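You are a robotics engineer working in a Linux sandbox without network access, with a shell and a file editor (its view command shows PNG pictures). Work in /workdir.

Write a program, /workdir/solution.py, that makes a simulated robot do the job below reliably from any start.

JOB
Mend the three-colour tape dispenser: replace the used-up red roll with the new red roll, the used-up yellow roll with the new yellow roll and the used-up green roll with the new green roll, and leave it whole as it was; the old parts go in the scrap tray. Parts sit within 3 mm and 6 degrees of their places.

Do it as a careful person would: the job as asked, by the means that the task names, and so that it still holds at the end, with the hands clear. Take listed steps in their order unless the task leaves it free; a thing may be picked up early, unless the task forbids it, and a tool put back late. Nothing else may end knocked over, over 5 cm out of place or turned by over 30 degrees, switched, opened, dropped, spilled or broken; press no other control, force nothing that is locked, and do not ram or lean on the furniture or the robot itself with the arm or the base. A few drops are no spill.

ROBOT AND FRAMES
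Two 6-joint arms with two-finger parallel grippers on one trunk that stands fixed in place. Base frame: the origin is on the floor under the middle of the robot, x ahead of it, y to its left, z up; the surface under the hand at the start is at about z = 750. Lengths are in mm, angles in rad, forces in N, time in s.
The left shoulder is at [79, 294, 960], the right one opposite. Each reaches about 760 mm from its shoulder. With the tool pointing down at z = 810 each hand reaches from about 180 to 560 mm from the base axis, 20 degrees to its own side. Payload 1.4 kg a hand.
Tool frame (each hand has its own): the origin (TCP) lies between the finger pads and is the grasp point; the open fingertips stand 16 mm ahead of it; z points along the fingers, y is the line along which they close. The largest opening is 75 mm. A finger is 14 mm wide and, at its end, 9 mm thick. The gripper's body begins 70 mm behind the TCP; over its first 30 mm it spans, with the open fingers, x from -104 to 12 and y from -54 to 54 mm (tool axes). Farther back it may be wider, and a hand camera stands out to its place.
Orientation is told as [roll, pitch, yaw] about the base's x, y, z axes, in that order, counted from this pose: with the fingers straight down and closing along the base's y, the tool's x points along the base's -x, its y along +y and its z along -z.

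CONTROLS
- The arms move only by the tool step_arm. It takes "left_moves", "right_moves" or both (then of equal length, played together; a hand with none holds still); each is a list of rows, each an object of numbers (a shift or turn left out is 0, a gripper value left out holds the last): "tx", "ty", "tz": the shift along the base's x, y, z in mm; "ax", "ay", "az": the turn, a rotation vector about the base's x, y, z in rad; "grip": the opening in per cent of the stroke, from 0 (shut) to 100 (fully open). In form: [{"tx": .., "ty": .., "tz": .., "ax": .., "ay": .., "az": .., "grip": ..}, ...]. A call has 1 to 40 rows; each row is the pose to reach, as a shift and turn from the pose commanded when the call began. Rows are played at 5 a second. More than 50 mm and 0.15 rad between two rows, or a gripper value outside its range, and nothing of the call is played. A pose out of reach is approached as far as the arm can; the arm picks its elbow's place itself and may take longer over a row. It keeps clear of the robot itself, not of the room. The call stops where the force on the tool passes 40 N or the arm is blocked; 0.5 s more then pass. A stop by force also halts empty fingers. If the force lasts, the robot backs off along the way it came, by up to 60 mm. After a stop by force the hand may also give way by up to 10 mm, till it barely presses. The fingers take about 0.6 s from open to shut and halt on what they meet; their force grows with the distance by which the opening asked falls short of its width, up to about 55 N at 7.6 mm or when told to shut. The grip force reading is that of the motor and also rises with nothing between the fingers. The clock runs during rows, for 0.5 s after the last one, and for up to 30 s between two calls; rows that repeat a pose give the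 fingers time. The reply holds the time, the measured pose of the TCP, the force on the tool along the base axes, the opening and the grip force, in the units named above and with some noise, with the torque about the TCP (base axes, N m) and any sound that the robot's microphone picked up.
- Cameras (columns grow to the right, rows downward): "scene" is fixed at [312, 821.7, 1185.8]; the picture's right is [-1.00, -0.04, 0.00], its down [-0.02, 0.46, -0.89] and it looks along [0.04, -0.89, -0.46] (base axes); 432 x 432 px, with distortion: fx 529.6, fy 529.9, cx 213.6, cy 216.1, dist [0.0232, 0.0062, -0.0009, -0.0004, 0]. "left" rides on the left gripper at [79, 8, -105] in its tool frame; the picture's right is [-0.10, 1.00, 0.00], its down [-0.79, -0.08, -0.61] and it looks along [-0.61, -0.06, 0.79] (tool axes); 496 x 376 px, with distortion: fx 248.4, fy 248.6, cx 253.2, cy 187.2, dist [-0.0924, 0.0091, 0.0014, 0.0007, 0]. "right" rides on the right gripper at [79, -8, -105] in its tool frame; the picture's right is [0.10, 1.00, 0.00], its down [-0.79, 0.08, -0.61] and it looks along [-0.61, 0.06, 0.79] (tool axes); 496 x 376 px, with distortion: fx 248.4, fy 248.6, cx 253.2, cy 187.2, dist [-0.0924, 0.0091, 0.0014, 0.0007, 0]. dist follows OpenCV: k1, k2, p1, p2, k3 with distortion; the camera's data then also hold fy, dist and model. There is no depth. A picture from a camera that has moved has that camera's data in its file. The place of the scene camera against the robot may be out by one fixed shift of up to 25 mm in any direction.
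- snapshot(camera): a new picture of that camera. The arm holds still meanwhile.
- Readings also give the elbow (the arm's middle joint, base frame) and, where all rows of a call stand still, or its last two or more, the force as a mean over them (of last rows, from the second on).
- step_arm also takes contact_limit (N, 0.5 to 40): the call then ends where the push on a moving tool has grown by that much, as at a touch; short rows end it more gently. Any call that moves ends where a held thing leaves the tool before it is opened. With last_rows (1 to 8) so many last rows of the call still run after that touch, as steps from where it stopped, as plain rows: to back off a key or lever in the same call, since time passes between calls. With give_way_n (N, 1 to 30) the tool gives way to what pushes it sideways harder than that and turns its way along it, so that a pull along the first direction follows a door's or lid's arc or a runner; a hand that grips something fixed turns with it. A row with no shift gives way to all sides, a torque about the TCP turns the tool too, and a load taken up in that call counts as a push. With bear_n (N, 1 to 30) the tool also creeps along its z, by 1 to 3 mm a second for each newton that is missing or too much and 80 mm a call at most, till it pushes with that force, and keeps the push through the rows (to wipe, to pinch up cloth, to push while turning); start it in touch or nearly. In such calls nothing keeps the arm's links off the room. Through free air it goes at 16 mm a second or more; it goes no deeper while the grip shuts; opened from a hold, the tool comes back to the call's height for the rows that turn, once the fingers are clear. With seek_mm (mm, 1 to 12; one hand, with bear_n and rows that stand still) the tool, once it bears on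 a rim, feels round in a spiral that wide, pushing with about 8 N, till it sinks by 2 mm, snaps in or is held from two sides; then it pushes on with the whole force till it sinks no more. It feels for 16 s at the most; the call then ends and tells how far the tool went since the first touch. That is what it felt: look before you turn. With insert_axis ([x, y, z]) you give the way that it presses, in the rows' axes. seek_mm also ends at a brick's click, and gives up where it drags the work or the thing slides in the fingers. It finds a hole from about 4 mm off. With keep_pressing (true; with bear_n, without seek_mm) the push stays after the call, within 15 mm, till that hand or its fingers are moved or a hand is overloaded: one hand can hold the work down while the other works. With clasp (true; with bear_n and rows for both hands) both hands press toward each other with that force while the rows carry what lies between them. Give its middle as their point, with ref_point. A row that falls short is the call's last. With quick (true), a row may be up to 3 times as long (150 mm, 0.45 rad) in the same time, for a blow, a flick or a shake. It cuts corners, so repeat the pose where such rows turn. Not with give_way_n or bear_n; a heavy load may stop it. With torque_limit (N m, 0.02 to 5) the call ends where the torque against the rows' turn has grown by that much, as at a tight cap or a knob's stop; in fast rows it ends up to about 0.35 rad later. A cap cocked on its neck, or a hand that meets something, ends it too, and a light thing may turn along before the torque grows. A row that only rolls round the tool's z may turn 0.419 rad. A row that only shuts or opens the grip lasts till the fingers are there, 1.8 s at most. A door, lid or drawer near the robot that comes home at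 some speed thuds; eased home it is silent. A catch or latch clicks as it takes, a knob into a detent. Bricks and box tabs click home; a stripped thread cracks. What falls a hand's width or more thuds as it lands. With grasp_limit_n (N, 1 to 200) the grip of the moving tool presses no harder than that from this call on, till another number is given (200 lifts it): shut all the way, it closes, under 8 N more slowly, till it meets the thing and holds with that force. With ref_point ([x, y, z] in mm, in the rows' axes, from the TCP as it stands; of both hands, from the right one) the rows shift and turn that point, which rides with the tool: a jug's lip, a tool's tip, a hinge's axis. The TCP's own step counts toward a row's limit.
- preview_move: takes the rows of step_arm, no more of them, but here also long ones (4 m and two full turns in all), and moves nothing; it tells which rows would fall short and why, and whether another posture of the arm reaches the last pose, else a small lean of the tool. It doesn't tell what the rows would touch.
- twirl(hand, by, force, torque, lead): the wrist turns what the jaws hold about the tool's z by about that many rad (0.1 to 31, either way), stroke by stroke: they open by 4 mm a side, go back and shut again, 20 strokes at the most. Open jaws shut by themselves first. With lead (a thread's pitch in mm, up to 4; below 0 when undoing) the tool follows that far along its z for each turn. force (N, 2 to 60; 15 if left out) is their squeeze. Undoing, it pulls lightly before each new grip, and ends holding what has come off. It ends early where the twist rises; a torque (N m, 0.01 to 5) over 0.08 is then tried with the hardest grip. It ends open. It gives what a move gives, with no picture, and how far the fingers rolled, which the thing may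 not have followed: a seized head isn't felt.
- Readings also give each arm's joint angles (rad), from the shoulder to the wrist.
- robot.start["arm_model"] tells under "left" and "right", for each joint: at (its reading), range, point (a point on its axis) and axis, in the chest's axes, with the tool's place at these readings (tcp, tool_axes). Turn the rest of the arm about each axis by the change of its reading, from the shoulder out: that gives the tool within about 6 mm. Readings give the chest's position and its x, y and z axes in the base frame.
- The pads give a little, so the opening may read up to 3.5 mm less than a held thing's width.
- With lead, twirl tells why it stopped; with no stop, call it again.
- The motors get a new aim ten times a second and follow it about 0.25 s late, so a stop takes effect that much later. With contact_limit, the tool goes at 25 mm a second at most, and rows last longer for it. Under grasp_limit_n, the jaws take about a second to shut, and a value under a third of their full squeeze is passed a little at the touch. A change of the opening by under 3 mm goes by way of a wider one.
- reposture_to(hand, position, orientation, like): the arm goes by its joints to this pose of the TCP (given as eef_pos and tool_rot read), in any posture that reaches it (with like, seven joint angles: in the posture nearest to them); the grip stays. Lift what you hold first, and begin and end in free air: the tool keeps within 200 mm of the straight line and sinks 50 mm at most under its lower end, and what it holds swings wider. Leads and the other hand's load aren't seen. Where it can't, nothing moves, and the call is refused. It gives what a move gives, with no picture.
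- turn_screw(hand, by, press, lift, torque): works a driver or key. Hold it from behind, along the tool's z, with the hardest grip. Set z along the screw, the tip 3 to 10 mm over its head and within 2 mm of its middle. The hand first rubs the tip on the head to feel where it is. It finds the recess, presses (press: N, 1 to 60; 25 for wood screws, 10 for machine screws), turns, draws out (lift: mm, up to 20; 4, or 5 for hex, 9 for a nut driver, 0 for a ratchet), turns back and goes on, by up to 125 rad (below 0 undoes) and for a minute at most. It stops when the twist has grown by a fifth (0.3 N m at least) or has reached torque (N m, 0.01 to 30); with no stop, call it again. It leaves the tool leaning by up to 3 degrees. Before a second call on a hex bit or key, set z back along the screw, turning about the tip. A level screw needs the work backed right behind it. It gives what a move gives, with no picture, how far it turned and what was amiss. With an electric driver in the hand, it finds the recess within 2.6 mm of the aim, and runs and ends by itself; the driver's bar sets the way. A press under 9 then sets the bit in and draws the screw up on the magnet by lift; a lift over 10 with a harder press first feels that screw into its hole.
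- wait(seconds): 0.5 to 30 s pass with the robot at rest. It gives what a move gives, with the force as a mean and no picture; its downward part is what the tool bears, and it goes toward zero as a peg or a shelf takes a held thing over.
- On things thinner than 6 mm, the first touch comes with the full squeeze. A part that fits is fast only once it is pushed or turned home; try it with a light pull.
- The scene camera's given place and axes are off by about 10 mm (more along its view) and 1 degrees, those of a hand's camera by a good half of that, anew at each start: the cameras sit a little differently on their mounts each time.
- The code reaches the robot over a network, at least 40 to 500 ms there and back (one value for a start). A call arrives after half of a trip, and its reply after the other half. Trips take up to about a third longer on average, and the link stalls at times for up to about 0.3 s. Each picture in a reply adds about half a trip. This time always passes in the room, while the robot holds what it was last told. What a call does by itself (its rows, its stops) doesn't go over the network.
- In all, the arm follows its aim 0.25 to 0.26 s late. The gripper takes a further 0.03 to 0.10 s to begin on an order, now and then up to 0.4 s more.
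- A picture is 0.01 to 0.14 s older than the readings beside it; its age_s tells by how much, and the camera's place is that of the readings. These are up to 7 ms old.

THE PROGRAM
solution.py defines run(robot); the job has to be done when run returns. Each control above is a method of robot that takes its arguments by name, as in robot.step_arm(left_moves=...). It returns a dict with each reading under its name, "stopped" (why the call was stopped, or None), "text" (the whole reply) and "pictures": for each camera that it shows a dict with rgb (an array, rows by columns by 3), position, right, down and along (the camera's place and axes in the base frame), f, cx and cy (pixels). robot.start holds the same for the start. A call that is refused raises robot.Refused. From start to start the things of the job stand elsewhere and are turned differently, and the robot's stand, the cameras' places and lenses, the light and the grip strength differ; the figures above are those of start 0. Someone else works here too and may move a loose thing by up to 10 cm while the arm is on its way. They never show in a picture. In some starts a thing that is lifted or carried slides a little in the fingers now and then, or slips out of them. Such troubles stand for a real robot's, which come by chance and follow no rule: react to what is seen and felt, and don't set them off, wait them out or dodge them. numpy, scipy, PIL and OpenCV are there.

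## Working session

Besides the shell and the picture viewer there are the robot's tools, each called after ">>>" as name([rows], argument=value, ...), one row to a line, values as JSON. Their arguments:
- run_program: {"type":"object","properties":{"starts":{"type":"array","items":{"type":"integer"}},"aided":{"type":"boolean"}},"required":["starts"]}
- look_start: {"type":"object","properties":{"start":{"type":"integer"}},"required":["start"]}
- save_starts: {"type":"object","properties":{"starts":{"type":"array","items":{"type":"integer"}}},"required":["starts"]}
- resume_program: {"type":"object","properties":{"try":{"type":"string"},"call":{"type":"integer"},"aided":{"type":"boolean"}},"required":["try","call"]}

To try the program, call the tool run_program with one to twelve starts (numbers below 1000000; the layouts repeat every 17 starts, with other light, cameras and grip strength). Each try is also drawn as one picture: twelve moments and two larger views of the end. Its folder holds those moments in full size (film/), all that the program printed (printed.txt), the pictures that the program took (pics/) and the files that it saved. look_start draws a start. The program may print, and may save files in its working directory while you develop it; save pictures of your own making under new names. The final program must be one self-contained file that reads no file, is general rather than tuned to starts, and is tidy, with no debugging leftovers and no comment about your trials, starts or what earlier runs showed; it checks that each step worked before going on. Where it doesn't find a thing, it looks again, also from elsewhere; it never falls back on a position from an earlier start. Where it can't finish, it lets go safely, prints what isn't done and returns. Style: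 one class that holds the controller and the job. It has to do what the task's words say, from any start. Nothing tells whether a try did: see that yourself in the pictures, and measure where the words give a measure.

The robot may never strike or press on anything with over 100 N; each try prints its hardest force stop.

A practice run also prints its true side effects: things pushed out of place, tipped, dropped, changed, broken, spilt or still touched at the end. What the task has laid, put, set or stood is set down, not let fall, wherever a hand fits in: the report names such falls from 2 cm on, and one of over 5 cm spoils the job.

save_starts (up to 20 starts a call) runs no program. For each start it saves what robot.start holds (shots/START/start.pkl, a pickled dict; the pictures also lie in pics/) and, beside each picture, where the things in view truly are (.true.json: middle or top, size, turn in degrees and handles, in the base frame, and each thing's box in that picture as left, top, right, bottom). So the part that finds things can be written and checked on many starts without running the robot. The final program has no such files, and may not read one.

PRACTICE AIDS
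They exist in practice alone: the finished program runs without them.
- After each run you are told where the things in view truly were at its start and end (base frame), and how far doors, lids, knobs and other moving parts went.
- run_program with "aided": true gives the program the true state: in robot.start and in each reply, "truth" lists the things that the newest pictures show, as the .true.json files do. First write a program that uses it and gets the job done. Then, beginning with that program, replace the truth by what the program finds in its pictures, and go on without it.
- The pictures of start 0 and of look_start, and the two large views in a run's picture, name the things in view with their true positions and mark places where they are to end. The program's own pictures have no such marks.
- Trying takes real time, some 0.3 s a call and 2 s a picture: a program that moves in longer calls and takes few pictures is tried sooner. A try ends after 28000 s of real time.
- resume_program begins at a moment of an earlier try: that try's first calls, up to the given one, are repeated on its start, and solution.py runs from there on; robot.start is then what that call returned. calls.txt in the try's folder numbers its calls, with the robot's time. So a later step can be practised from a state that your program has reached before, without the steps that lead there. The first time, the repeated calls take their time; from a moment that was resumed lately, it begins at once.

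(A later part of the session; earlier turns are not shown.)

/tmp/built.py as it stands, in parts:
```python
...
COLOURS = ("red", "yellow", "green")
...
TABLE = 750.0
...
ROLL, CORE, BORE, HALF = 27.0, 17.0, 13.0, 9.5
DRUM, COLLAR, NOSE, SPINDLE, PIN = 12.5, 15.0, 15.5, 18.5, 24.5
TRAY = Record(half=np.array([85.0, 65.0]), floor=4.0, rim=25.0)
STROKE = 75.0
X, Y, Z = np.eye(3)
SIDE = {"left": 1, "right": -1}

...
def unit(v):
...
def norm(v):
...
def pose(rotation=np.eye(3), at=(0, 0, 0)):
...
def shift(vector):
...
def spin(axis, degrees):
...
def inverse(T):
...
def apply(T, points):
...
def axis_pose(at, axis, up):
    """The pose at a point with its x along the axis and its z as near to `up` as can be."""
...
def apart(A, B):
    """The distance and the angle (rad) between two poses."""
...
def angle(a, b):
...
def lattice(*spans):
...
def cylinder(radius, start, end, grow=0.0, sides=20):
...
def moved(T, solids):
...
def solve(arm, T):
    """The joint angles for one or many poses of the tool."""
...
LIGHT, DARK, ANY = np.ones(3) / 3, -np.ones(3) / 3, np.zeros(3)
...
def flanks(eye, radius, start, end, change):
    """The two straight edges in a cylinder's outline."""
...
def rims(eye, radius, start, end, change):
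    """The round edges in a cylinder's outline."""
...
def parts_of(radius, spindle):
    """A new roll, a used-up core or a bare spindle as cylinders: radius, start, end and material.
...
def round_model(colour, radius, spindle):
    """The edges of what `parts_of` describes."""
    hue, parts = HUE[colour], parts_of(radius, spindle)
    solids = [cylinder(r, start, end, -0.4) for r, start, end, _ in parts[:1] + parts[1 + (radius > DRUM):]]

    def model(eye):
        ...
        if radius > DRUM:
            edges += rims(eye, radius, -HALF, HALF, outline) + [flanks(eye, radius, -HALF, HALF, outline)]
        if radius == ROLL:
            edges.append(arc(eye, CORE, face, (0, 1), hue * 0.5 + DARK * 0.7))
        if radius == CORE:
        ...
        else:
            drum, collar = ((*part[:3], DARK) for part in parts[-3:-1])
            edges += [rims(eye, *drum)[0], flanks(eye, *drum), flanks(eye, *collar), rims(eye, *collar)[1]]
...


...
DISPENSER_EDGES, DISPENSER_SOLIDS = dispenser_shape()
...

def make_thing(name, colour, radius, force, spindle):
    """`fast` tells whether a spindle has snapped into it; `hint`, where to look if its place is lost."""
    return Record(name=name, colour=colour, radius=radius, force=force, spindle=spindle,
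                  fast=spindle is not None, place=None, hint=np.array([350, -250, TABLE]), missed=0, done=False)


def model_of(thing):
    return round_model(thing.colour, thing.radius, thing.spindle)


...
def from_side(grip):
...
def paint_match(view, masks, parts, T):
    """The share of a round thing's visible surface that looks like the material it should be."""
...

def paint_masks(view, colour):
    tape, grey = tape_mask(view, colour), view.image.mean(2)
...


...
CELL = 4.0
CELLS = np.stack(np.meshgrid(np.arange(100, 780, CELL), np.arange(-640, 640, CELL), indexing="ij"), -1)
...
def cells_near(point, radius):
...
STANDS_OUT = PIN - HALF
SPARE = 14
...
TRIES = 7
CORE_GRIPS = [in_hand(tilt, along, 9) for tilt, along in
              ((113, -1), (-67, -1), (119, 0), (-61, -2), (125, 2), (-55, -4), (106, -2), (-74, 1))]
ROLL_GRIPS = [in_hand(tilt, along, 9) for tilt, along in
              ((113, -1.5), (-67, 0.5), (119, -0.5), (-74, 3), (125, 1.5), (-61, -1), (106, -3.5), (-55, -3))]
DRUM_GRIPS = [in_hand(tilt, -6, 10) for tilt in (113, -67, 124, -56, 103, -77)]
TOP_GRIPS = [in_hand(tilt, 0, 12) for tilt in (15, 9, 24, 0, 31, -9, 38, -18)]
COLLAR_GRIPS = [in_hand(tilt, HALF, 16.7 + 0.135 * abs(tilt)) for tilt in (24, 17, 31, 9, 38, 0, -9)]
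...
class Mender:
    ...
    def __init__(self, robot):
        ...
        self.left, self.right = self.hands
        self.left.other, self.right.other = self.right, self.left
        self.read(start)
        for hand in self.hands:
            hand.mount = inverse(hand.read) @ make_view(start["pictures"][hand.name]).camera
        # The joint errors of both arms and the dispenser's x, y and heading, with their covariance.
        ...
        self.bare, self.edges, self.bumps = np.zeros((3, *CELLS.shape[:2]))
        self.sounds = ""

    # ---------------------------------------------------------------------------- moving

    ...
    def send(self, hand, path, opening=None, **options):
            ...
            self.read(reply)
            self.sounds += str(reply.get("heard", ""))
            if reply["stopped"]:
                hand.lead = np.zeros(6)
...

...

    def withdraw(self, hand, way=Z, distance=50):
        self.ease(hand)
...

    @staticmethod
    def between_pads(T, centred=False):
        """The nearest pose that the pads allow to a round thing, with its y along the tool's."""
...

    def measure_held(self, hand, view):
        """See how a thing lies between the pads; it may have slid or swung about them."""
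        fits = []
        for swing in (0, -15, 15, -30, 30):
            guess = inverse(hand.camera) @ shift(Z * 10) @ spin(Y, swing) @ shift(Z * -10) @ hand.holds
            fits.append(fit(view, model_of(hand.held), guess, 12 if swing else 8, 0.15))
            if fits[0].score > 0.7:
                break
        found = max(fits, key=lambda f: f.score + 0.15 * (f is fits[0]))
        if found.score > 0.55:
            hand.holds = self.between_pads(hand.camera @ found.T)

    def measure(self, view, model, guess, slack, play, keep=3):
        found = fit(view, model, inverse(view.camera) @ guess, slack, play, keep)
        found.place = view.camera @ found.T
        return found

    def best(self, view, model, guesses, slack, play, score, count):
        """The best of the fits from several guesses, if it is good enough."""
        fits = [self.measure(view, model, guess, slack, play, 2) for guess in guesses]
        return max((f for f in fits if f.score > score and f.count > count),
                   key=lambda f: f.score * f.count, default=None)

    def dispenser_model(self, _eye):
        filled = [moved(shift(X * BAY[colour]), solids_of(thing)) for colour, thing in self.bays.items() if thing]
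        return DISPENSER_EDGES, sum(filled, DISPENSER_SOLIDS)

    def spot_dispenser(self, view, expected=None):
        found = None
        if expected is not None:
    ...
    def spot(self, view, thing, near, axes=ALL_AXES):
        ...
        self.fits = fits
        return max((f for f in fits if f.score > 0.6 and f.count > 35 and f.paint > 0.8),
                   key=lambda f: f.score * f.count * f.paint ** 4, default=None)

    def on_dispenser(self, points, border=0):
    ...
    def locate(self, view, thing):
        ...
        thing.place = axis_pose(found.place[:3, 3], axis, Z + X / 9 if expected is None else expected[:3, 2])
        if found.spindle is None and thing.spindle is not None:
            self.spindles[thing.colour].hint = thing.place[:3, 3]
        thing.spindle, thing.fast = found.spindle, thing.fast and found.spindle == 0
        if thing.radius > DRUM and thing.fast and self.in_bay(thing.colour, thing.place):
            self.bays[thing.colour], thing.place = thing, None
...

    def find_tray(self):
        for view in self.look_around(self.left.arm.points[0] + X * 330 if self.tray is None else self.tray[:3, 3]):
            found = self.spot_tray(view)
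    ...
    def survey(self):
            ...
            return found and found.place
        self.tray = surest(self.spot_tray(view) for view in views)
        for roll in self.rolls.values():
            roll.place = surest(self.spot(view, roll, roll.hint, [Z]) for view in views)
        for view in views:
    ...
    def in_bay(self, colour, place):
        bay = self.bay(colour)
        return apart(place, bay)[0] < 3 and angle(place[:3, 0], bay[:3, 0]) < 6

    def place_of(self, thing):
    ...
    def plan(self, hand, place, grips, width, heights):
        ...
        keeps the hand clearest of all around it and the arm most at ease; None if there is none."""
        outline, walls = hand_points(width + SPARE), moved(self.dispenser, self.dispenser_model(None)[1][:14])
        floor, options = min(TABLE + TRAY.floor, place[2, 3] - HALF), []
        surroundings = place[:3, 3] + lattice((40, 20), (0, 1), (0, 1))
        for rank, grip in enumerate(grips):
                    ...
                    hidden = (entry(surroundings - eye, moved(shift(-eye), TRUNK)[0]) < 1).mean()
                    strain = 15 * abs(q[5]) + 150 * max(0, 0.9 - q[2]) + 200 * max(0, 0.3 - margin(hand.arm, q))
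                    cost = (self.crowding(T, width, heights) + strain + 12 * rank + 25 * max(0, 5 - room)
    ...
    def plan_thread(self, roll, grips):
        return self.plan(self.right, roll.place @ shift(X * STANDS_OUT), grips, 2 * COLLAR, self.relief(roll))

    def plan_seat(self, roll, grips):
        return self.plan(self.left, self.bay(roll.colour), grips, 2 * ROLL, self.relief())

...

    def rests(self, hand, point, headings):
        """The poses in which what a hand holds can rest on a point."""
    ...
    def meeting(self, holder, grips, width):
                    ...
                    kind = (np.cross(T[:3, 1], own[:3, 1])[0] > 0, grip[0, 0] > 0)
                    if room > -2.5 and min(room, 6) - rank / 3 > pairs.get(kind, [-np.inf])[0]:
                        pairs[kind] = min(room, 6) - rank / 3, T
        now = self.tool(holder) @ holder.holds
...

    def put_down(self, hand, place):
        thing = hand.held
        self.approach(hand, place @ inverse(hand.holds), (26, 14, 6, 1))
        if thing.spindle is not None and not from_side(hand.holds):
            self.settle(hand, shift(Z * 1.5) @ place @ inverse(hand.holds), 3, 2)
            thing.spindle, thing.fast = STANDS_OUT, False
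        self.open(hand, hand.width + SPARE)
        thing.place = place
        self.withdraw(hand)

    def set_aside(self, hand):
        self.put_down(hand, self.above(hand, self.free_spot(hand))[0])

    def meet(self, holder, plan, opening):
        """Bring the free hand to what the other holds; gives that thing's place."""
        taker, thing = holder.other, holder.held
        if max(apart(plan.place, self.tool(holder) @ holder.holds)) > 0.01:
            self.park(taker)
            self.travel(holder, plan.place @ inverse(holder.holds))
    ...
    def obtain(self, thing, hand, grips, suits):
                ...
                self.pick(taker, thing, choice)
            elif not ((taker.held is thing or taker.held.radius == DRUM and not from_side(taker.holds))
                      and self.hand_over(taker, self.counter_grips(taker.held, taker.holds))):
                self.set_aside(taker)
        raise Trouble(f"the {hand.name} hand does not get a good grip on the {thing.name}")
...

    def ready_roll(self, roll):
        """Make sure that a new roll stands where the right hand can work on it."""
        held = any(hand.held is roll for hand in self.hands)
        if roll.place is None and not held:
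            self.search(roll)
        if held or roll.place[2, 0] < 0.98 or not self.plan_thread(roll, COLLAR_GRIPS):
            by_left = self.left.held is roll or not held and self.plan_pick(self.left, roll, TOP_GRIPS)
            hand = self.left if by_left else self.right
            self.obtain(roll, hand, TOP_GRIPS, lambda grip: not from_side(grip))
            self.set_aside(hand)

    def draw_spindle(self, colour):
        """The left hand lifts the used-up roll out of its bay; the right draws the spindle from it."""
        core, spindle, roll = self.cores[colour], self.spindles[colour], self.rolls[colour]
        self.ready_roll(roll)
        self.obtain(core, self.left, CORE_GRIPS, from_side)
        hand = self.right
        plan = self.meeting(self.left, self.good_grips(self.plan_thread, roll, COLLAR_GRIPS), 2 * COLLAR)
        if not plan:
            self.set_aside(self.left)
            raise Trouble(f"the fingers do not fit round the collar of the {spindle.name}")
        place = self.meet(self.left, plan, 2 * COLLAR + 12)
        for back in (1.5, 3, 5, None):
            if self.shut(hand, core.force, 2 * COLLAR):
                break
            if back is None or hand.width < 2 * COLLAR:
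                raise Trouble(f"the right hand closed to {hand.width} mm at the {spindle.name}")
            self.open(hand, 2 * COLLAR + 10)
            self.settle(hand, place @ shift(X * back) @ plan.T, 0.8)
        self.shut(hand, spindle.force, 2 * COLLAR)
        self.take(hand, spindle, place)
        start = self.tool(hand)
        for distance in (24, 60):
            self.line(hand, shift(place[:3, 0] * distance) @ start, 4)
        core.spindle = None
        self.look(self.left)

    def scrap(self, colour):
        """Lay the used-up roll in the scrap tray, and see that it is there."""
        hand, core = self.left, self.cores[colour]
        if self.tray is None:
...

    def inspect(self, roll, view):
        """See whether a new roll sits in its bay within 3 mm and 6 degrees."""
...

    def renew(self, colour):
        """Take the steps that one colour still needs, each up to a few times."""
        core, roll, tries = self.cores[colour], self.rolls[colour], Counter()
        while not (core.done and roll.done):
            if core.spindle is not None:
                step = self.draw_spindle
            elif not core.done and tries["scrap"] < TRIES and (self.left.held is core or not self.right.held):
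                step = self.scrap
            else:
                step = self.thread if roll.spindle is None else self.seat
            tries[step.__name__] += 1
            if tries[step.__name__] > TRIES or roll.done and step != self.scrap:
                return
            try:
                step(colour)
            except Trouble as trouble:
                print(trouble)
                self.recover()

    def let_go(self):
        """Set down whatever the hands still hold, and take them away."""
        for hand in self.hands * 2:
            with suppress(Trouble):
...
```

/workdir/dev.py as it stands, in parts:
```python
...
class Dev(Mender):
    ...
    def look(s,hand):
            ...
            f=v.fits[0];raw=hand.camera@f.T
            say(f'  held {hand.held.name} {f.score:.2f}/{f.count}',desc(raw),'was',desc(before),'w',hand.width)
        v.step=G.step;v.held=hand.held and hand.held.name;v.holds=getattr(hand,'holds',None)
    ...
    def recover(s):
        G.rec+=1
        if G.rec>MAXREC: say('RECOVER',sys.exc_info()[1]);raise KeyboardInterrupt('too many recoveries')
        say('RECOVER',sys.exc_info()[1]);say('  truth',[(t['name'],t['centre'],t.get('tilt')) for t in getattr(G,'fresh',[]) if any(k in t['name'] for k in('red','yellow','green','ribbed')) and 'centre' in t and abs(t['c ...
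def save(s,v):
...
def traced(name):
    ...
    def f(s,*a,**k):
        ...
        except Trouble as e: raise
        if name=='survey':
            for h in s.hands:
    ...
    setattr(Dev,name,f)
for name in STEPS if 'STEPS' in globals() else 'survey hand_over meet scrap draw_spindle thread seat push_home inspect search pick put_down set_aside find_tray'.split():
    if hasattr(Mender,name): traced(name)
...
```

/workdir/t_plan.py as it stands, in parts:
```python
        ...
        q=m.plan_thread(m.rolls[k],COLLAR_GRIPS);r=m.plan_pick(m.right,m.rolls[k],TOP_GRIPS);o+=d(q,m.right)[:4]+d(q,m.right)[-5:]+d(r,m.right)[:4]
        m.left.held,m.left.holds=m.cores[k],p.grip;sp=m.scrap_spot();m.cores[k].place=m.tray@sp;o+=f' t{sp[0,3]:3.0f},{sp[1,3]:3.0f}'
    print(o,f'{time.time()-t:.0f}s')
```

```bash
cd /workdir; cat > t_cost.py <<'E'
from t_plan import *
for s in range(17):
    m=setup(s);o=f'{s:2} {m.dispenser[:2,3]} {np.degrees(np.arctan2(m.dispenser[1,0],m.dispenser[0,0])):5.0f} tray {m.tray[:2,3]}'
    for h in m.hands:
        o+=' |'
        for k in COLOURS:
            m.bays[k]=None;p=m.plan(h,m.bay(k),[ROLL_GRIPS[i] for i in(0,1,2,3,4)],54,m.relief());m.bays[k]=m.cores[k]
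            o+=f'{tilt(p.grip):4}:{p.cost:3.0f}/{solve(h.arm,p.T)[2]:.1f}' if p else '     ---    '
    print(o,m.right.arm.points[0])
E
python3 t_cost.py
```

```text
 0 [384.  72.]    37 tray [471. 338.] | 113: 18/1.7 113: 20/1.8 113: 22/1.8 | 113:  3/1.0 113:  3/1.5 113:  3/1.8 [  60.1 -300.   919.2]
 1 [349. -92.]    99 tray [422. 154.] | -67: 20/1.7 -67: 19/1.5 -67: 18/1.1 | 113: 15/1.9 113: 17/2.0 113: 20/2.1 [  60.1 -300.1  919. ]
 2 [362. 128.]   144 tray [486. 330.] | -67: 14/2.5 -67: 14/2.2 -67: 13/2.0 | 113: 36/0.9 113: 44/0.9 113: 52/1.0 [  60.  -300.1  919.1]
 3 [336.  82.]    87 tray [401. 344.] | -67: 29/2.2 -67: 27/2.1 -67: 25/2.0 | 113:  8/1.2 113:  9/1.5 113: 10/1.8 [  59.9 -300.   918.8]
 4 [457.  35.]    97 tray [367. 261.] | -67: 26/1.6 -67: 25/1.4 -67: 24/1.2 | 113: 27/0.9 113: 15/1.0 113: 17/1.2 [  59.7 -299.9  919.1]
 5 [384. 128.]    34 tray [356. 364.] | 113: 15/1.9 113: 17/2.0 113: 19/2.0 | 119: 41/0.8 113:  5/1.1 113:  5/1.5 [  59.8 -300.1  919.2]
 6 [344. -54.]   106 tray [355. 173.] | -67: 19/1.9 -67: 18/1.7 -67: 17/1.4 | 113: 16/1.8 113: 18/1.9 113: 20/2.0 [  60.  -300.   919.1]
 7 [453.  92.]    49 tray [497. 326.] | 113: 19/1.4 113: 21/1.5 113: 23/1.5 | 125: 49/0.9 113:  1/1.0 113:  1/1.4 [  59.9 -300.1  918.9]
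 8 [391. -13.]    96 tray [381. 207.] | -67: 24/1.8 -67: 23/1.6 -67: 21/1.3 | 113: 13/1.5 113: 15/1.6 113: 17/1.8 [  60.  -300.   919.3]
 9 [474.  88.]    96 tray [459. 300.] | -67: 29/1.6 -67: 27/1.5 -67: 26/1.3 | 119: 93/0.7 113: 40/1.0 113: 24/0.8 [  60.  -300.   919.1]
10 [ 382. -173.]    81 tray [245. 114.] | -67: 24/1.0 -67: 74/0.9 -67:168/0.7 | 113: 14/2.0 113: 16/2.1 113: 19/2.2 [  59.6 -300.2  919.4]
11 [498.  85.]    96 tray [444. 344.] | -67: 29/1.4 -67: 27/1.3 -67: 26/1.1 | 113:154/0.8 113: 65/0.7 113: 36/0.8 [  59.9 -300.1  919.1]
12 [314.  35.]    50 tray [415. 280.] | 113: 24/1.9 113: 29/1.8 -67: 33/1.9 | 113:  1/1.6 113:  1/1.9 113: 39/2.2 [  60.1 -299.9  919.2]
13 [393. -23.]    52 tray [388. 237.] | 113: 24/1.2 113: 26/1.2 -67: 33/1.3 | 113:  3/1.5 113:  3/1.8 113:  4/2.1 [  59.8 -299.9  919.1]
14 [482. -24.]   122 tray [411. 190.] | -67: 18/1.5 -67: 17/1.1 -67: 93/0.8 | 113: 27/0.9 113: 33/0.8 113: 39/1.0 [  59.9 -299.9  919.3]
15 [ 360. -124.]    72 tray [413. 132.] | -67: 28/1.3 -67: 26/1.1 -67: 62/0.9 | 113: 10/2.0 113: 11/2.2 113: 13/2.3 [  59.9 -299.9  919.1]
16 [348.  42.]    76 tray [300. 262.] | -67: 31/1.9 -67: 29/1.9 -67: 27/1.8 | 113:  6/1.4 113:  7/1.7 113:  8/2.0 [  59.9 -300.   919.1]
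```

```bash
cd /workdir; cp -r src old/src_024; cat sub.py; cat > /tmp/ed.py <<'E'
import sys;sys.path.insert(0,'/workdir')
from sub import *
A,B,C,D,E,F,G,H=[f'/workdir/src/{n}.py' for n in 'a_geometry b_vision c_models d_find e_robot f_see g_plan h_job'.split()]
sub(A,'STROKE = 75.0\n','STROKE = 75.0\nGLOSS = 0.35  # A shiny mantle mirrors its surroundings at the edges and looks this much thinner.\n')
sub(C,'solids = [cylinder(r, start, end, -0.4) for r','solids = [cylinder(r, start, end, -0.7) for r')
sub(C,'''            edges += rims(eye, radius, -HALF, HALF, outline) + [flanks(eye, radius, -HALF, HALF, outline)]
''','''            edges += rims(eye, radius, -HALF, HALF, outline)
            edges.append(flanks(eye, radius - GLOSS * (radius == ROLL), -HALF, HALF, outline))
''')
sub(C,'drum, collar = ((*part[:3], DARK) for part in parts[-3:-1])','drum, collar = ((r - GLOSS, start, end, DARK) for r, start, end, _ in parts[-3:-1])')
between(C,'def make_thing(','def model_of','''def make_thing(name, colour, radius, force, spindle):
    """`fast` tells whether a spindle has snapped into it, `shifted` whether it has been set down
    elsewhere, `hint` where to look if its place is lost, and `missed` how often that was in vain."""
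    return Record(name=name, colour=colour, radius=radius, force=force, spindle=spindle, fast=spindle is not None,
                  place=None, shifted=False, hint=np.array([350, -250, TABLE]), missed=0, done=False)


''')
sub(E,'''              ((113, -1.5), (-67, 0.5), (119, -0.5), (-74, 3), (125, 1.5), (-61, -1), (106, -3.5), (-55, -3))]''',
'''              ((113, -1.5), (-67, 0.5), (119, -0.5), (-74, 3), (125, 1.5), (106, -3.5))]''')
sub(E,'''        self.left.other, self.right.other = self.right, self.left
''','''        self.left.other, self.right.other = self.right, self.left
        # The keeper works at the bay; the helper draws, threads and pushes the spindle.
        self.keeper, self.helper = self.hands
''')
sub(E,'''        self.sounds = ""

''','''        self.sounds, self.caught = "", 0

''')
sub(E,'''            self.sounds += str(reply.get("heard", ""))
''','''            heard = str(reply.get("heard", ""))
            self.sounds += heard
            if hand.held and "pop" in heard:
                hand.held.fast = False
''')
sub(E,'''    def withdraw(''','''    def lower_into(self, hand, T, gaps, mouth):
        """Lower a held thing gently into an opening; it must get nearer than `mouth` to its place."""
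        self.approach(hand, T, gaps)
        self.caught = self.caught + 1 if self.tool(hand)[2, 3] - T[2, 3] > mouth else 0
        if self.caught:
            raise Trouble(f"the {hand.held.name} is caught on an edge")

    def aside(self):
        """How far to aim off the middle of an opening after the thing was caught on its edge."""
        return (0, -1.5, 1.5)[self.caught % 3]

    def withdraw(''')
between(F,'    def measure_held(','    def measure(self','''    def measure_held(self, hand, view):
        """See how a thing lies between the pads; it may have slid or swung, or its spindle may have."""
        thing, fits = hand.held, []
        for swing in (0, -15, 15, -30, 30):
            guess = inverse(hand.camera) @ shift(Z * 10) @ spin(Y, swing) @ shift(Z * -10) @ hand.holds
            fits.append(fit(view, model_of(thing), guess, 12 if swing else 8, 0.15))
            if fits[0].score > 0.7:
                break
        found = max(fits, key=lambda f: f.score + 0.15 * (f is fits[0]))
        found.spindle = before = thing.spindle
        if found.score < 0.6 and thing.radius > DRUM and before is not None:
            fits, masks = [], paint_masks(view, thing.colour)
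            for spindle in (0, 3, 6, 10, STANDS_OUT, None):
                fits.append(fit(view, round_model(thing.colour, thing.radius, spindle), found.T, 8, 0.15))
                fits[-1].spindle = spindle
                fits[-1].paint = paint_match(view, masks, parts_of(thing.radius, spindle), fits[-1].T)
            found = likeliest([f for f in fits if f.score > found.score + 0.15]) or found
        if found.score > 0.55:
            hand.holds = self.between_pads(hand.camera @ found.T)
            self.note_spindle(thing, found.spindle, self.tool(hand))
        if thing.spindle is None and before is not None:
            raise Trouble(f"the spindle has fallen out of the {thing.name}")

    def note_spindle(self, thing, spindle, place):
        if spindle is None and thing.spindle is not None:
            self.spindles[thing.colour].hint = place[:3, 3]
        thing.spindle, thing.fast = spindle, thing.fast and spindle == 0

''')
sub(F,'''        return max((f for f in fits if f.score > 0.6 and f.count > 35 and f.paint > 0.8),
                   key=lambda f: f.score * f.count * f.paint ** 4, default=None)
''','''        return likeliest(fits)
''')
sub(D,'''def paint_masks(''','''def likeliest(fits):
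    """The fit of a round thing whose edges and colours agree best with the picture, if they do at all."""
    return max((f for f in fits if f.score > 0.6 and f.count > 35 and f.paint > 0.8),
               key=lambda f: f.score * f.count * f.paint ** 4, default=None)


def paint_masks(''')
sub(F,'''        if found.spindle is None and thing.spindle is not None:
            self.spindles[thing.colour].hint = thing.place[:3, 3]
        thing.spindle, thing.fast = found.spindle, thing.fast and found.spindle == 0
''','''        self.note_spindle(thing, found.spindle, thing.place)
''')
sub(F,'''    def find_tray(self):
        for view in self.look_around(self.left.arm.points[0] + X * 330 if self.tray is None else self.tray[:3, 3]):''','''    def find_tray(self):
        for view in self.look_around(self.left.arm.points[0] + X * 330 if self.tray is None else self.tray[:3, 3]):''')
sub(F,'''        self.tray = surest(self.spot_tray(view) for view in views)
''','''        tray = surest(self.spot_tray(view) for view in views)
        self.tray = None if tray is None else axis_pose((*tray[:2, 3], TABLE), tray[:3, 0] * (1, 1, 0), Z)
''')
sub(G,'''        bay = self.bay(colour)
        return apart(place, bay)[0] < 3 and angle(place[:3, 0], bay[:3, 0]) < 6
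''','''        """Whether both pins lie in the slots, the right way round and within 3 mm along them."""
        local = inverse(self.bay(colour)) @ place
        return abs(local[0, 3]) < 3 and norm(local[1:3, 3]) < 4.5 and angle(local[:3, 0], X) < 6
''')
sub(G,'''moved(self.dispenser, self.dispenser_model(None)[1][:14])
        floor, options = min(TABLE + TRAY.floor, place[2, 3] - HALF), []
''','''moved(self.dispenser, DISPENSER_SOLIDS)
        floor, options = min(TABLE + TRAY.floor, place[2, 3] - max(HALF, width / 2 * norm(place[:2, 0]))), []
''')
sub(G,'150 * max(0, 0.9 - q[2])','120 * max(0, 1.1 - q[2])')
sub(G,'return self.plan(self.right, roll.place','return self.plan(self.helper, roll.place')
sub(G,'return self.plan(self.left, self.bay(roll.colour)','return self.plan(self.keeper, self.bay(roll.colour)')
between(G,'    def rests(','    @staticmethod\n    def side_grips','''    def share_work(self, roll):
        """Choose which hand is to work at a roll's bay; it had best be the one by the scrap tray."""
        costs = []
        for self.keeper, self.helper in (self.hands, self.hands[::-1]):
            seat = self.plan_seat(roll, ROLL_GRIPS)
            thread = roll.place is not None and self.plan_thread(roll, COLLAR_GRIPS)
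            costs.append((seat.cost if seat else 999) + (min(thread.cost, 80) if thread else 80)
                         + 40 * (self.keeper is not self.porter()))
        self.keeper, self.helper = self.hands if costs[0] <= costs[1] else self.hands[::-1]

    def porter(self):
        """The hand by the scrap tray."""
        return self.left if self.tray is None or self.tray[1, 3] > -30 else self.right

    @staticmethod
    def rests(hand, point, headings):
        """The poses in which what a hand holds can be set down on a point."""
        radius, steep = hand.held.radius, abs(hand.holds[2, 0])
        lying = [shift(point + Z * (radius + (radius == DRUM))) @ spin(Z, heading) for heading in headings]
        standing = [axis_pose(point + Z * (PIN if radius == DRUM else HALF), Z, X)]
        return lying * int(steep < 0.85) + standing * int(steep > 0.5)

    def scrap_spot(self, hand):
        """A free place in the scrap tray for what a hand holds, in the tray's frame."""
        heights, options = self.relief(), []
        others = [core.place[:2, 3] for core in self.cores.values() if core.place is not None]
        for point in lattice((52, 26), (26, 26), (0, 1)) + Z * TRAY.floor:
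            room = min([norm(apply(self.tray, point)[:2] - other) for other in others], default=99)
            for place in self.rests(hand, point, range(0, 360, 45)) if room > 36 else ():
                plan = self.plan(hand, self.tray @ place, [hand.holds], 2 * CORE, heights)
                if plan:
                    options.append((plan.cost - min(room, 70) - 0.3 * abs(point[0]), place))
        if not options:
            raise Trouble("no free place in the scrap tray is in reach")
        return min(options, key=lambda option: option[0])[1]

    def bare_places(self, hands, radius):
        """Points of the desk with free room round them and near these hands, the best first."""
        room = cv2.distanceTransform(np.uint8(self.relief() < 15), cv2.DIST_L2, 5) * CELL
        room[self.on_dispenser(np.dstack([CELLS, np.full(room.shape, TABLE)]), radius + 15)] = 0
        stretch = np.max([np.linalg.norm(CELLS - hand.arm.points[0][:2], axis=2) for hand in hands], 0)
        merit = np.minimum(room, 65) - 0.25 * np.maximum(stretch - 450, 0) - 0.5 * np.maximum(310 - CELLS[..., 0], 0)
        merit[(room < radius + 8) | (CELLS[..., 0] < 240) | (np.abs(CELLS[..., 1]) > 340)] = -np.inf
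        if self.tray is not None:
            merit[cells_near(self.tray[:3, 3], 100)] = -np.inf
        while merit.max() > -np.inf:
            point = np.r_[CELLS[np.unravel_index(merit.argmax(), merit.shape)], TABLE]
            merit[cells_near(point, 30)] = -np.inf
            yield point

    def free_spot(self, hand):
        """A bare place for what a hand holds; if it can be, where the hand that will need it can take it."""
        thing, heights = hand.held, self.relief()
        user = (self.keeper, self.side_grips(thing)[:2]) if from_side(hand.holds) else (self.helper, TOP_GRIPS[:3])
        for grips in ([(hand, [hand.holds]), user], [(hand, [hand.holds])]):
            options = []
            for rank, point in enumerate(islice(self.bare_places([h for h, _ in grips], thing.radius), 15)):
                for place in self.rests(hand, point, range(0, 360, 30)):
                    plans = [self.plan(h, place, choice, 2 * thing.radius, heights) for h, choice in grips]
                    if all(plans):
                        options.append((sum(plan.cost for plan in plans) + 10 * rank, place))
                if options and min(cost for cost, _ in options) < 50 + 20 * rank:
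                    break
            if options:
                return min(options, key=lambda option: option[0])[1]
        raise Trouble(f"there is no free place for the {thing.name}")

''')
sub(G,'min(room, 6) - rank / 3 > pairs','min(room, 6) - rank > pairs')
sub(G,'pairs[kind] = min(room, 6) - rank / 3, T','pairs[kind] = min(room, 6) - rank, T')
between(H,'    def put_down(','    def meet(','''    def put_down(self, hand, place):
        thing, standing = hand.held, place[2, 0] > 0.9
        self.approach(hand, place @ inverse(hand.holds), (26, 14, 6, 1))
        if standing and thing.radius > DRUM and thing.spindle is not None:
            self.settle(hand, shift(Z * 1.5) @ place @ inverse(hand.holds), 3, 2)
            thing.spindle, thing.fast = STANDS_OUT, False
        self.open(hand, hand.width + SPARE)
        thing.place = None if standing and thing.radius == DRUM else place
        thing.hint, thing.shifted = place[:3, 3], True
        self.withdraw(hand)

    def set_aside(self, hand):
        """Set a thing down on the bare desk. A spindle cannot stand, so it is first taken from the side."""
        if hand.held.radius == DRUM and not from_side(hand.holds) and self.hand_over(hand, DRUM_GRIPS):
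            hand = hand.other
        self.put_down(hand, self.above(hand, self.free_spot(hand))[0])

''')
sub(H,'''            elif not ((taker.held is thing or taker.held.radius == DRUM and not from_side(taker.holds))
                      and self.hand_over(taker, self.counter_grips(taker.held, taker.holds))):
''','''            elif not (taker.held is thing and self.hand_over(taker, self.counter_grips(thing, taker.holds))):
''')
between(H,'    def ready_roll(','    def inspect(','''    def ready_roll(self, roll):
        """Make sure that a new roll stands where the helper can work on it with ease."""
        holder = next((hand for hand in self.hands if hand.held is roll), None)
        if not holder:
            if roll.place is None:
                self.search(roll)
            if roll.place[2, 0] > 0.98 and self.plan_thread(roll, COLLAR_GRIPS):
                easy = self.plan_pick(self.helper, roll, TOP_GRIPS[:3])
                if roll.shifted or easy and easy.cost < 80:
                    return
            holder = min(self.hands, key=lambda hand: getattr(self.plan_pick(hand, roll, TOP_GRIPS), "cost", np.inf))
        self.obtain(roll, holder, TOP_GRIPS, lambda grip: not from_side(grip))
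        self.set_aside(holder)

    def draw_spindle(self, colour):
        """The keeper lifts the used-up roll out of its bay; the helper draws the spindle from it."""
        core, spindle, roll = self.cores[colour], self.spindles[colour], self.rolls[colour]
        keeper, hand = self.keeper, self.helper
        self.ready_roll(roll)
        self.obtain(core, keeper, CORE_GRIPS, from_side)
        plan = self.meeting(keeper, self.good_grips(self.plan_thread, roll, COLLAR_GRIPS), 2 * COLLAR)
        if not plan:
            self.set_aside(keeper)
            raise Trouble(f"the fingers do not fit round the collar of the {spindle.name}")
        place = self.meet(keeper, plan, 2 * COLLAR + 12)
        for back in (1.5, 3, 5, None):
            if self.shut(hand, core.force, 2 * COLLAR):
                break
            if back is None or hand.width < 2 * COLLAR:
                raise Trouble(f"the {hand.name} hand closed to {hand.width} mm at the {spindle.name}")
            self.open(hand, 2 * COLLAR + 10)
            self.settle(hand, place @ shift(X * back) @ plan.T, 0.8)
        self.shut(hand, spindle.force, 2 * COLLAR)
        self.take(hand, spindle, place @ shift(X * core.spindle))
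        start = self.tool(hand)
        for distance in (24, 60):
            self.line(hand, shift(place[:3, 0] * distance) @ start, 4)
        core.spindle = None
        self.look(keeper)

    def scrap(self, colour):
        """Lay the used-up roll in the scrap tray, and see that it is there."""
        core = self.cores[colour]
        if self.tray is None:
            self.find_tray()
        if core.place is None and not any(hand.held is core for hand in self.hands):
            self.search(core)
        if not self.in_tray(core):
            hand = self.porter()
            self.obtain(core, hand, CORE_GRIPS + TOP_GRIPS, lambda grip: True)
            place, view = self.above(hand, self.tray @ self.scrap_spot(hand))
            place = inverse(self.tray) @ place
            self.follow_tray(view)
            place = self.tray @ place
            if any(other.done and apart(other.place, place)[0] < 34 for other in self.cores.values()):
                raise Trouble("the place in the scrap tray is taken")
            self.put_down(hand, place)
            self.sight(hand, core)
        core.done = self.in_tray(core)

    def in_tray(self, thing):
        if thing.place is None or self.tray is None:
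            return False
        local = apply(inverse(self.tray), thing.place[:3, 3])
        return (np.abs(local[:2]) < TRAY.half - 8).all() and local[2] < 35

    def thread(self, colour):
        """Put the spindle into the new roll, nose first, till its pin stands on the desk."""
        hand, spindle, roll = self.helper, self.spindles[colour], self.rolls[colour]
        self.ready_roll(roll)
        self.obtain(spindle, hand, self.good_grips(self.plan_thread, roll, COLLAR_GRIPS),
                    lambda grip: self.plan_thread(roll, [grip]))
        plan = self.over(hand, roll, lambda: self.plan_thread(roll, [hand.holds]))
        attitude, aside = (plan.T @ plan.grip)[:3, :3], unit(plan.T[:3, 0] * (1, 1, 0)) * self.aside()

        def aim():
            return pose(attitude, roll.place[:3, 3] + Z * STANDS_OUT + aside) @ inverse(hand.holds)
        self.approach(hand, aim(), (38, 29))
        self.sight(hand, roll)
        self.lower_into(hand, aim(), (25, 22, 19, 16, 12, 6, 1), 5.5)
        self.open(hand, 2 * COLLAR + SPARE)
        roll.spindle = STANDS_OUT
        self.withdraw(hand, distance=30)

    def push_home(self, roll):
        """The helper's fingertips push on the collar till the spindle snaps into the roll."""
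        plan = self.meeting(self.keeper, PUSH_GRIPS, 0)
        if not plan:
            self.set_aside(self.keeper)
            raise Trouble(f"the spindle in the {roll.name} is out of reach")
        plan.T, self.sounds = shift(X * (roll.spindle + 2)) @ plan.T, ""
        place = self.meet(self.keeper, plan, 11)
        for depth in range(8, 45 + int(roll.spindle), 7):
            if "snap" not in self.sounds:
                self.line(self.helper, place @ shift(X * -depth) @ plan.T, 4)
        roll.spindle, roll.fast = 0, True
        self.back_off(self.helper)
        self.look(self.keeper)

    def seat(self, colour):
        """Lower the new roll with its spindle into the bay, and see that it sits there."""
        hand, roll = self.keeper, self.rolls[colour]
        self.obtain(roll, hand, self.good_grips(self.plan_seat, roll, ROLL_GRIPS),
                    lambda grip: self.plan_seat(roll, [grip]))
        if not roll.fast:
            return self.push_home(roll)
        before = self.bay(colour)
        place, view = self.above(hand, before)
        self.need_dispenser(view)
        if apart(before, self.bay(colour))[0] > 15:
            raise Trouble("the dispenser is not where it was")

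        def aim(along):
            return self.bay(colour) @ shift(X * along) @ inverse(before) @ place @ inverse(hand.holds)
        # The spindle enters midway between the walls, and then leans its collar toward one of them.
        midway = (NOSE - SPINDLE) / 2 + self.aside()
        self.approach(hand, aim(midway), (46, 38))
        self.look(hand)
        self.lower_into(hand, aim(midway), (33, 29, 25, 21, 15, 14), 19)
        self.lower_into(hand, aim(0.5), (9, 4, 0, 0), 8)
        if not roll.fast:
            raise Trouble(f"the spindle has come loose in the {roll.name}")
        self.open(hand, 2 * ROLL + 12)
        self.bays[colour] = roll
        self.withdraw(hand)
        self.inspect(roll, self.look(hand))

''')
between(H,'    def renew(','    def let_go(','''    def renew(self, colour):
        """Take the steps that one colour still needs, each up to a few times."""
        core, roll, tries = self.cores[colour], self.rolls[colour], Counter()
        self.share_work(roll)
        while not (core.done and roll.done):
            may_scrap = self.porter().held is core or not self.helper.held
            if core.spindle is not None:
                step = self.draw_spindle
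            elif not core.done and tries[self.scrap] < TRIES and may_scrap:
                step = self.scrap
            else:
                step = self.thread if roll.spindle is None else self.seat
            tries[step] += 1
            if tries[step] > TRIES or roll.done and step != self.scrap:
                return
            try:
                step(colour)
            except Exception as trouble:
                print(trouble)
                self.recover()

''')
sub('/workdir/dev.py',"""        G.rec+=1
""","""        G.rec+=1
        if not isinstance(sys.exc_info()[1],(Trouble,type(None))): say('Error',traceback.format_exc()[-700:])
""")
sub('/workdir/dev.py',"""        if name=='survey':""","""        if name=='share_work': say('  keeper',s.keeper.name)
        if name=='survey':""")
sub('/workdir/dev.py',"set_aside find_tray'","set_aside find_tray share_work'")
sub('/workdir/dev.py',"""desc(raw),'was',desc(before),'w',hand.width)""","""desc(raw),'was',desc(before),'w',hand.width,'sp',hand.held.spindle)""")
sub('/workdir/S',"or '== set_aside' in l:","or '== set_aside' in l or 'keeper right' in l:")
E
python3 /tmp/ed.py; cat > t_cost.py <<'E'
from t_plan import *
for s in range(17):
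    m=setup(s);o=f'{s:2}';t=time.time()
    for k in COLOURS:
        r=m.rolls[k];Mender.share_work(m,r);e=m.plan_pick(m.helper,r,TOP_GRIPS[:3]);o+=f' | {m.keeper.name:5} {e.cost if e else -1:3.0f}'
        o+=' '+str([tilt(g) for g in m.good_grips(m.plan_seat,r,ROLL_GRIPS)][:3])
        if not e or e.cost>80:
            h=min(m.hands,key=lambda hand:getattr(m.plan_pick(hand,r,TOP_GRIPS),'cost',np.inf));p=m.plan_pick(h,r,TOP_GRIPS);h.held,h.holds=r,p.grip;was=r.place;r.place=None
            r.place=m.free_spot(h);h.held=None;o+=f' {h.name[0]}->{r.place[:2,3]} {m.plan_thread(r,COLLAR_GRIPS).cost:.0f}';r.place=was
    print(o,f'{time.time()-t:.0f}s')
E
python3 t_cost.py
```

```text
def sub(p,a,b):
    p='/workdir/'+p;s=open(p).read();assert a in s,(p,a);open(p,'w').write(s.replace(a,b,1))
def between(p,a,b,new):
    p='/workdir/'+p;s=open(p).read();i=s.index(a);j=s.index(b,i) if b else len(s);open(p,'w').write(s[:i]+new+s[j:])Traceback (most recent call last):
  File "/tmp/ed.py", line 4, in <module>
    sub(A,'STROKE = 75.0\n','STROKE = 75.0\nGLOSS = 0.35  # A shiny mantle mirrors its surroundings at the edges and looks this much thinner.\n')
    ~~~^^^^^^^^^^^^^^^^^^^^^^^^^^^^^^^^^^^^^^^^^^^^^^^^^^^^^^^^^^^^^^^^^^^^^^^^^^^^^^^^^^^^^^^^^^^^^^^^^^^^^^^^^^^^^^^^^^^^^^^^^^^^^^^^^^^^^^^^^^
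  File "/workdir/sub.py", line 2, in sub
    p='/workdir/'+p;s=open(p).read();assert a in s,(p,a);open(p,'w').write(s.replace(a,b,1))
                      ~~~~^^^
FileNotFoundError: [Errno 2] No such file or directory: '/workdir//workdir/src/a_geometry.py'
Traceback (most recent call last):
  File "/workdir/t_cost.py", line 5, in <module>
    r=m.rolls[k];Mender.share_work(m,r);e=m.plan_pick(m.helper,r,TOP_GRIPS[:3]);o+=f' | {m.keeper.name:5} {e.cost if e else -1:3.0f}'
                 ^^^^^^^^^^^^^^^^^
AttributeError: type object 'Mender' has no attribute 'share_work'
```

```bash
cd /workdir; sed -i "s#p='/workdir/'+p;#p=p if p[0]=='/' else '/workdir/'+p;#" sub.py; python3 /tmp/ed.py && python3 t_cost.py
```

```text
 0 | left   55 [113, 119, 125] | left   20 [113, 119, 125] | left    1 [113, 119, 106] 3s
 1 | left    1 [-67, -74] | left    2 [-67, -74] | left    2 [-67, -74] 3s
 2 | left    1 [-67, -74] | left    0 [-67, -74] | left    2 [-67, -74] 3s
 3 | left    9 [-67, -74] | right   4 [113, 119, 125] | left    0 [-67, -74] 3s
 4 | left    2 [-67, -74] | left    1 [-67, -74] | left    1 [-67, -74] 3s
 5 | left    9 [113, 119, 125] | left    2 [113, 119, 125] | left    0 [113, 119, 125] 3s
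 6 | left   -1 [-67, -74] r->[ 312. -340.] 10 | left    0 [-67, -74] | left    1 [-67, -74] 4s
 7 | left    1 [113, 119, 125] | left    1 [113, 119, 125] | left    4 [113, 119, -67] 3s
 8 | left    2 [-67, -74] | left    9 [-67, -74] | left   15 [-67, -74] 3s
 9 | left    2 [-67, -74] | left    0 [-67, -74] | left   -1 [-67, -74] r->[ 312. -340.] 10 3s
10 | left   -1 [-67, -74] r->[ 312. -340.] 10 | right  -1 [113, 119, 125] r->[364. -16.] 0 | right  -1 [113, 106, 119] r->[364. -16.] 0 7s
11 | left    2 [-67, -74] | left   -1 [-67, -74] r->[ 312. -340.] 10 | left    1 [-67, -74] 3s
12 | left   -1 [113, -67, 119] r->[ 312. -172.] 5 | left    1 [-67, -74, 113] | left    2 [-67, -74] 5s
13 | left    1 [113, -67, 119] | left    1 [-67, 113, -74] | right  26 [113, 119, 125] 3s
14 | left    0 [-67, -74] | left    1 [-67, -74] | left    1 [-67] 3s
15 | left    2 [-67, -74] | left    1 [-67, -74] | left    2 [-67, -74] 3s
16 | left    1 [-67, -74] | left    1 [-67, -74] | left    1 [-67, -74] 3s
```

```bash
cd /workdir; python3 - <<'E'
from sub import *
sub('src/g_plan.py','+ 40 * (self.keeper is not self.porter())','+ 70 * (self.keeper is not self.porter())')
E
sed -i 's/m.scrap_spot()/m.scrap_spot(m.left)/' t_plan.py; python3 -m pyflakes /tmp/built.py 2>&1 | head; cat solution.py; python3 mock.py 3 | tail -15 | cut -c1-160
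```

```text
python3.13: No module named pyflakes
import sys; sys.path.insert(0,'/workdir')
from dev import run
[71 t0]   holds [(None, 75.0), (None, 75.0)]
[71 t0] == draw_spindle red
[71 t0] RECOVER the used-up red roll lies where neither hand can take it
[71 t0]   truth []
[75 t0]   holds [(None, 75.0), (None, 75.0)]
[75 t0] == draw_spindle red
[75 t0] RECOVER the used-up red roll lies where neither hand can take it
[75 t0]   truth []
[79 t0]   holds [(None, 75.0), (None, 75.0)]
[79 t0] == draw_spindle red
[79 t0] RECOVER the used-up red roll lies where neither hand can take it
[79 t0] ABORT too many recoveries
[79 t0] UNFINISHED
[79 t0] cpu 63.660415986
```

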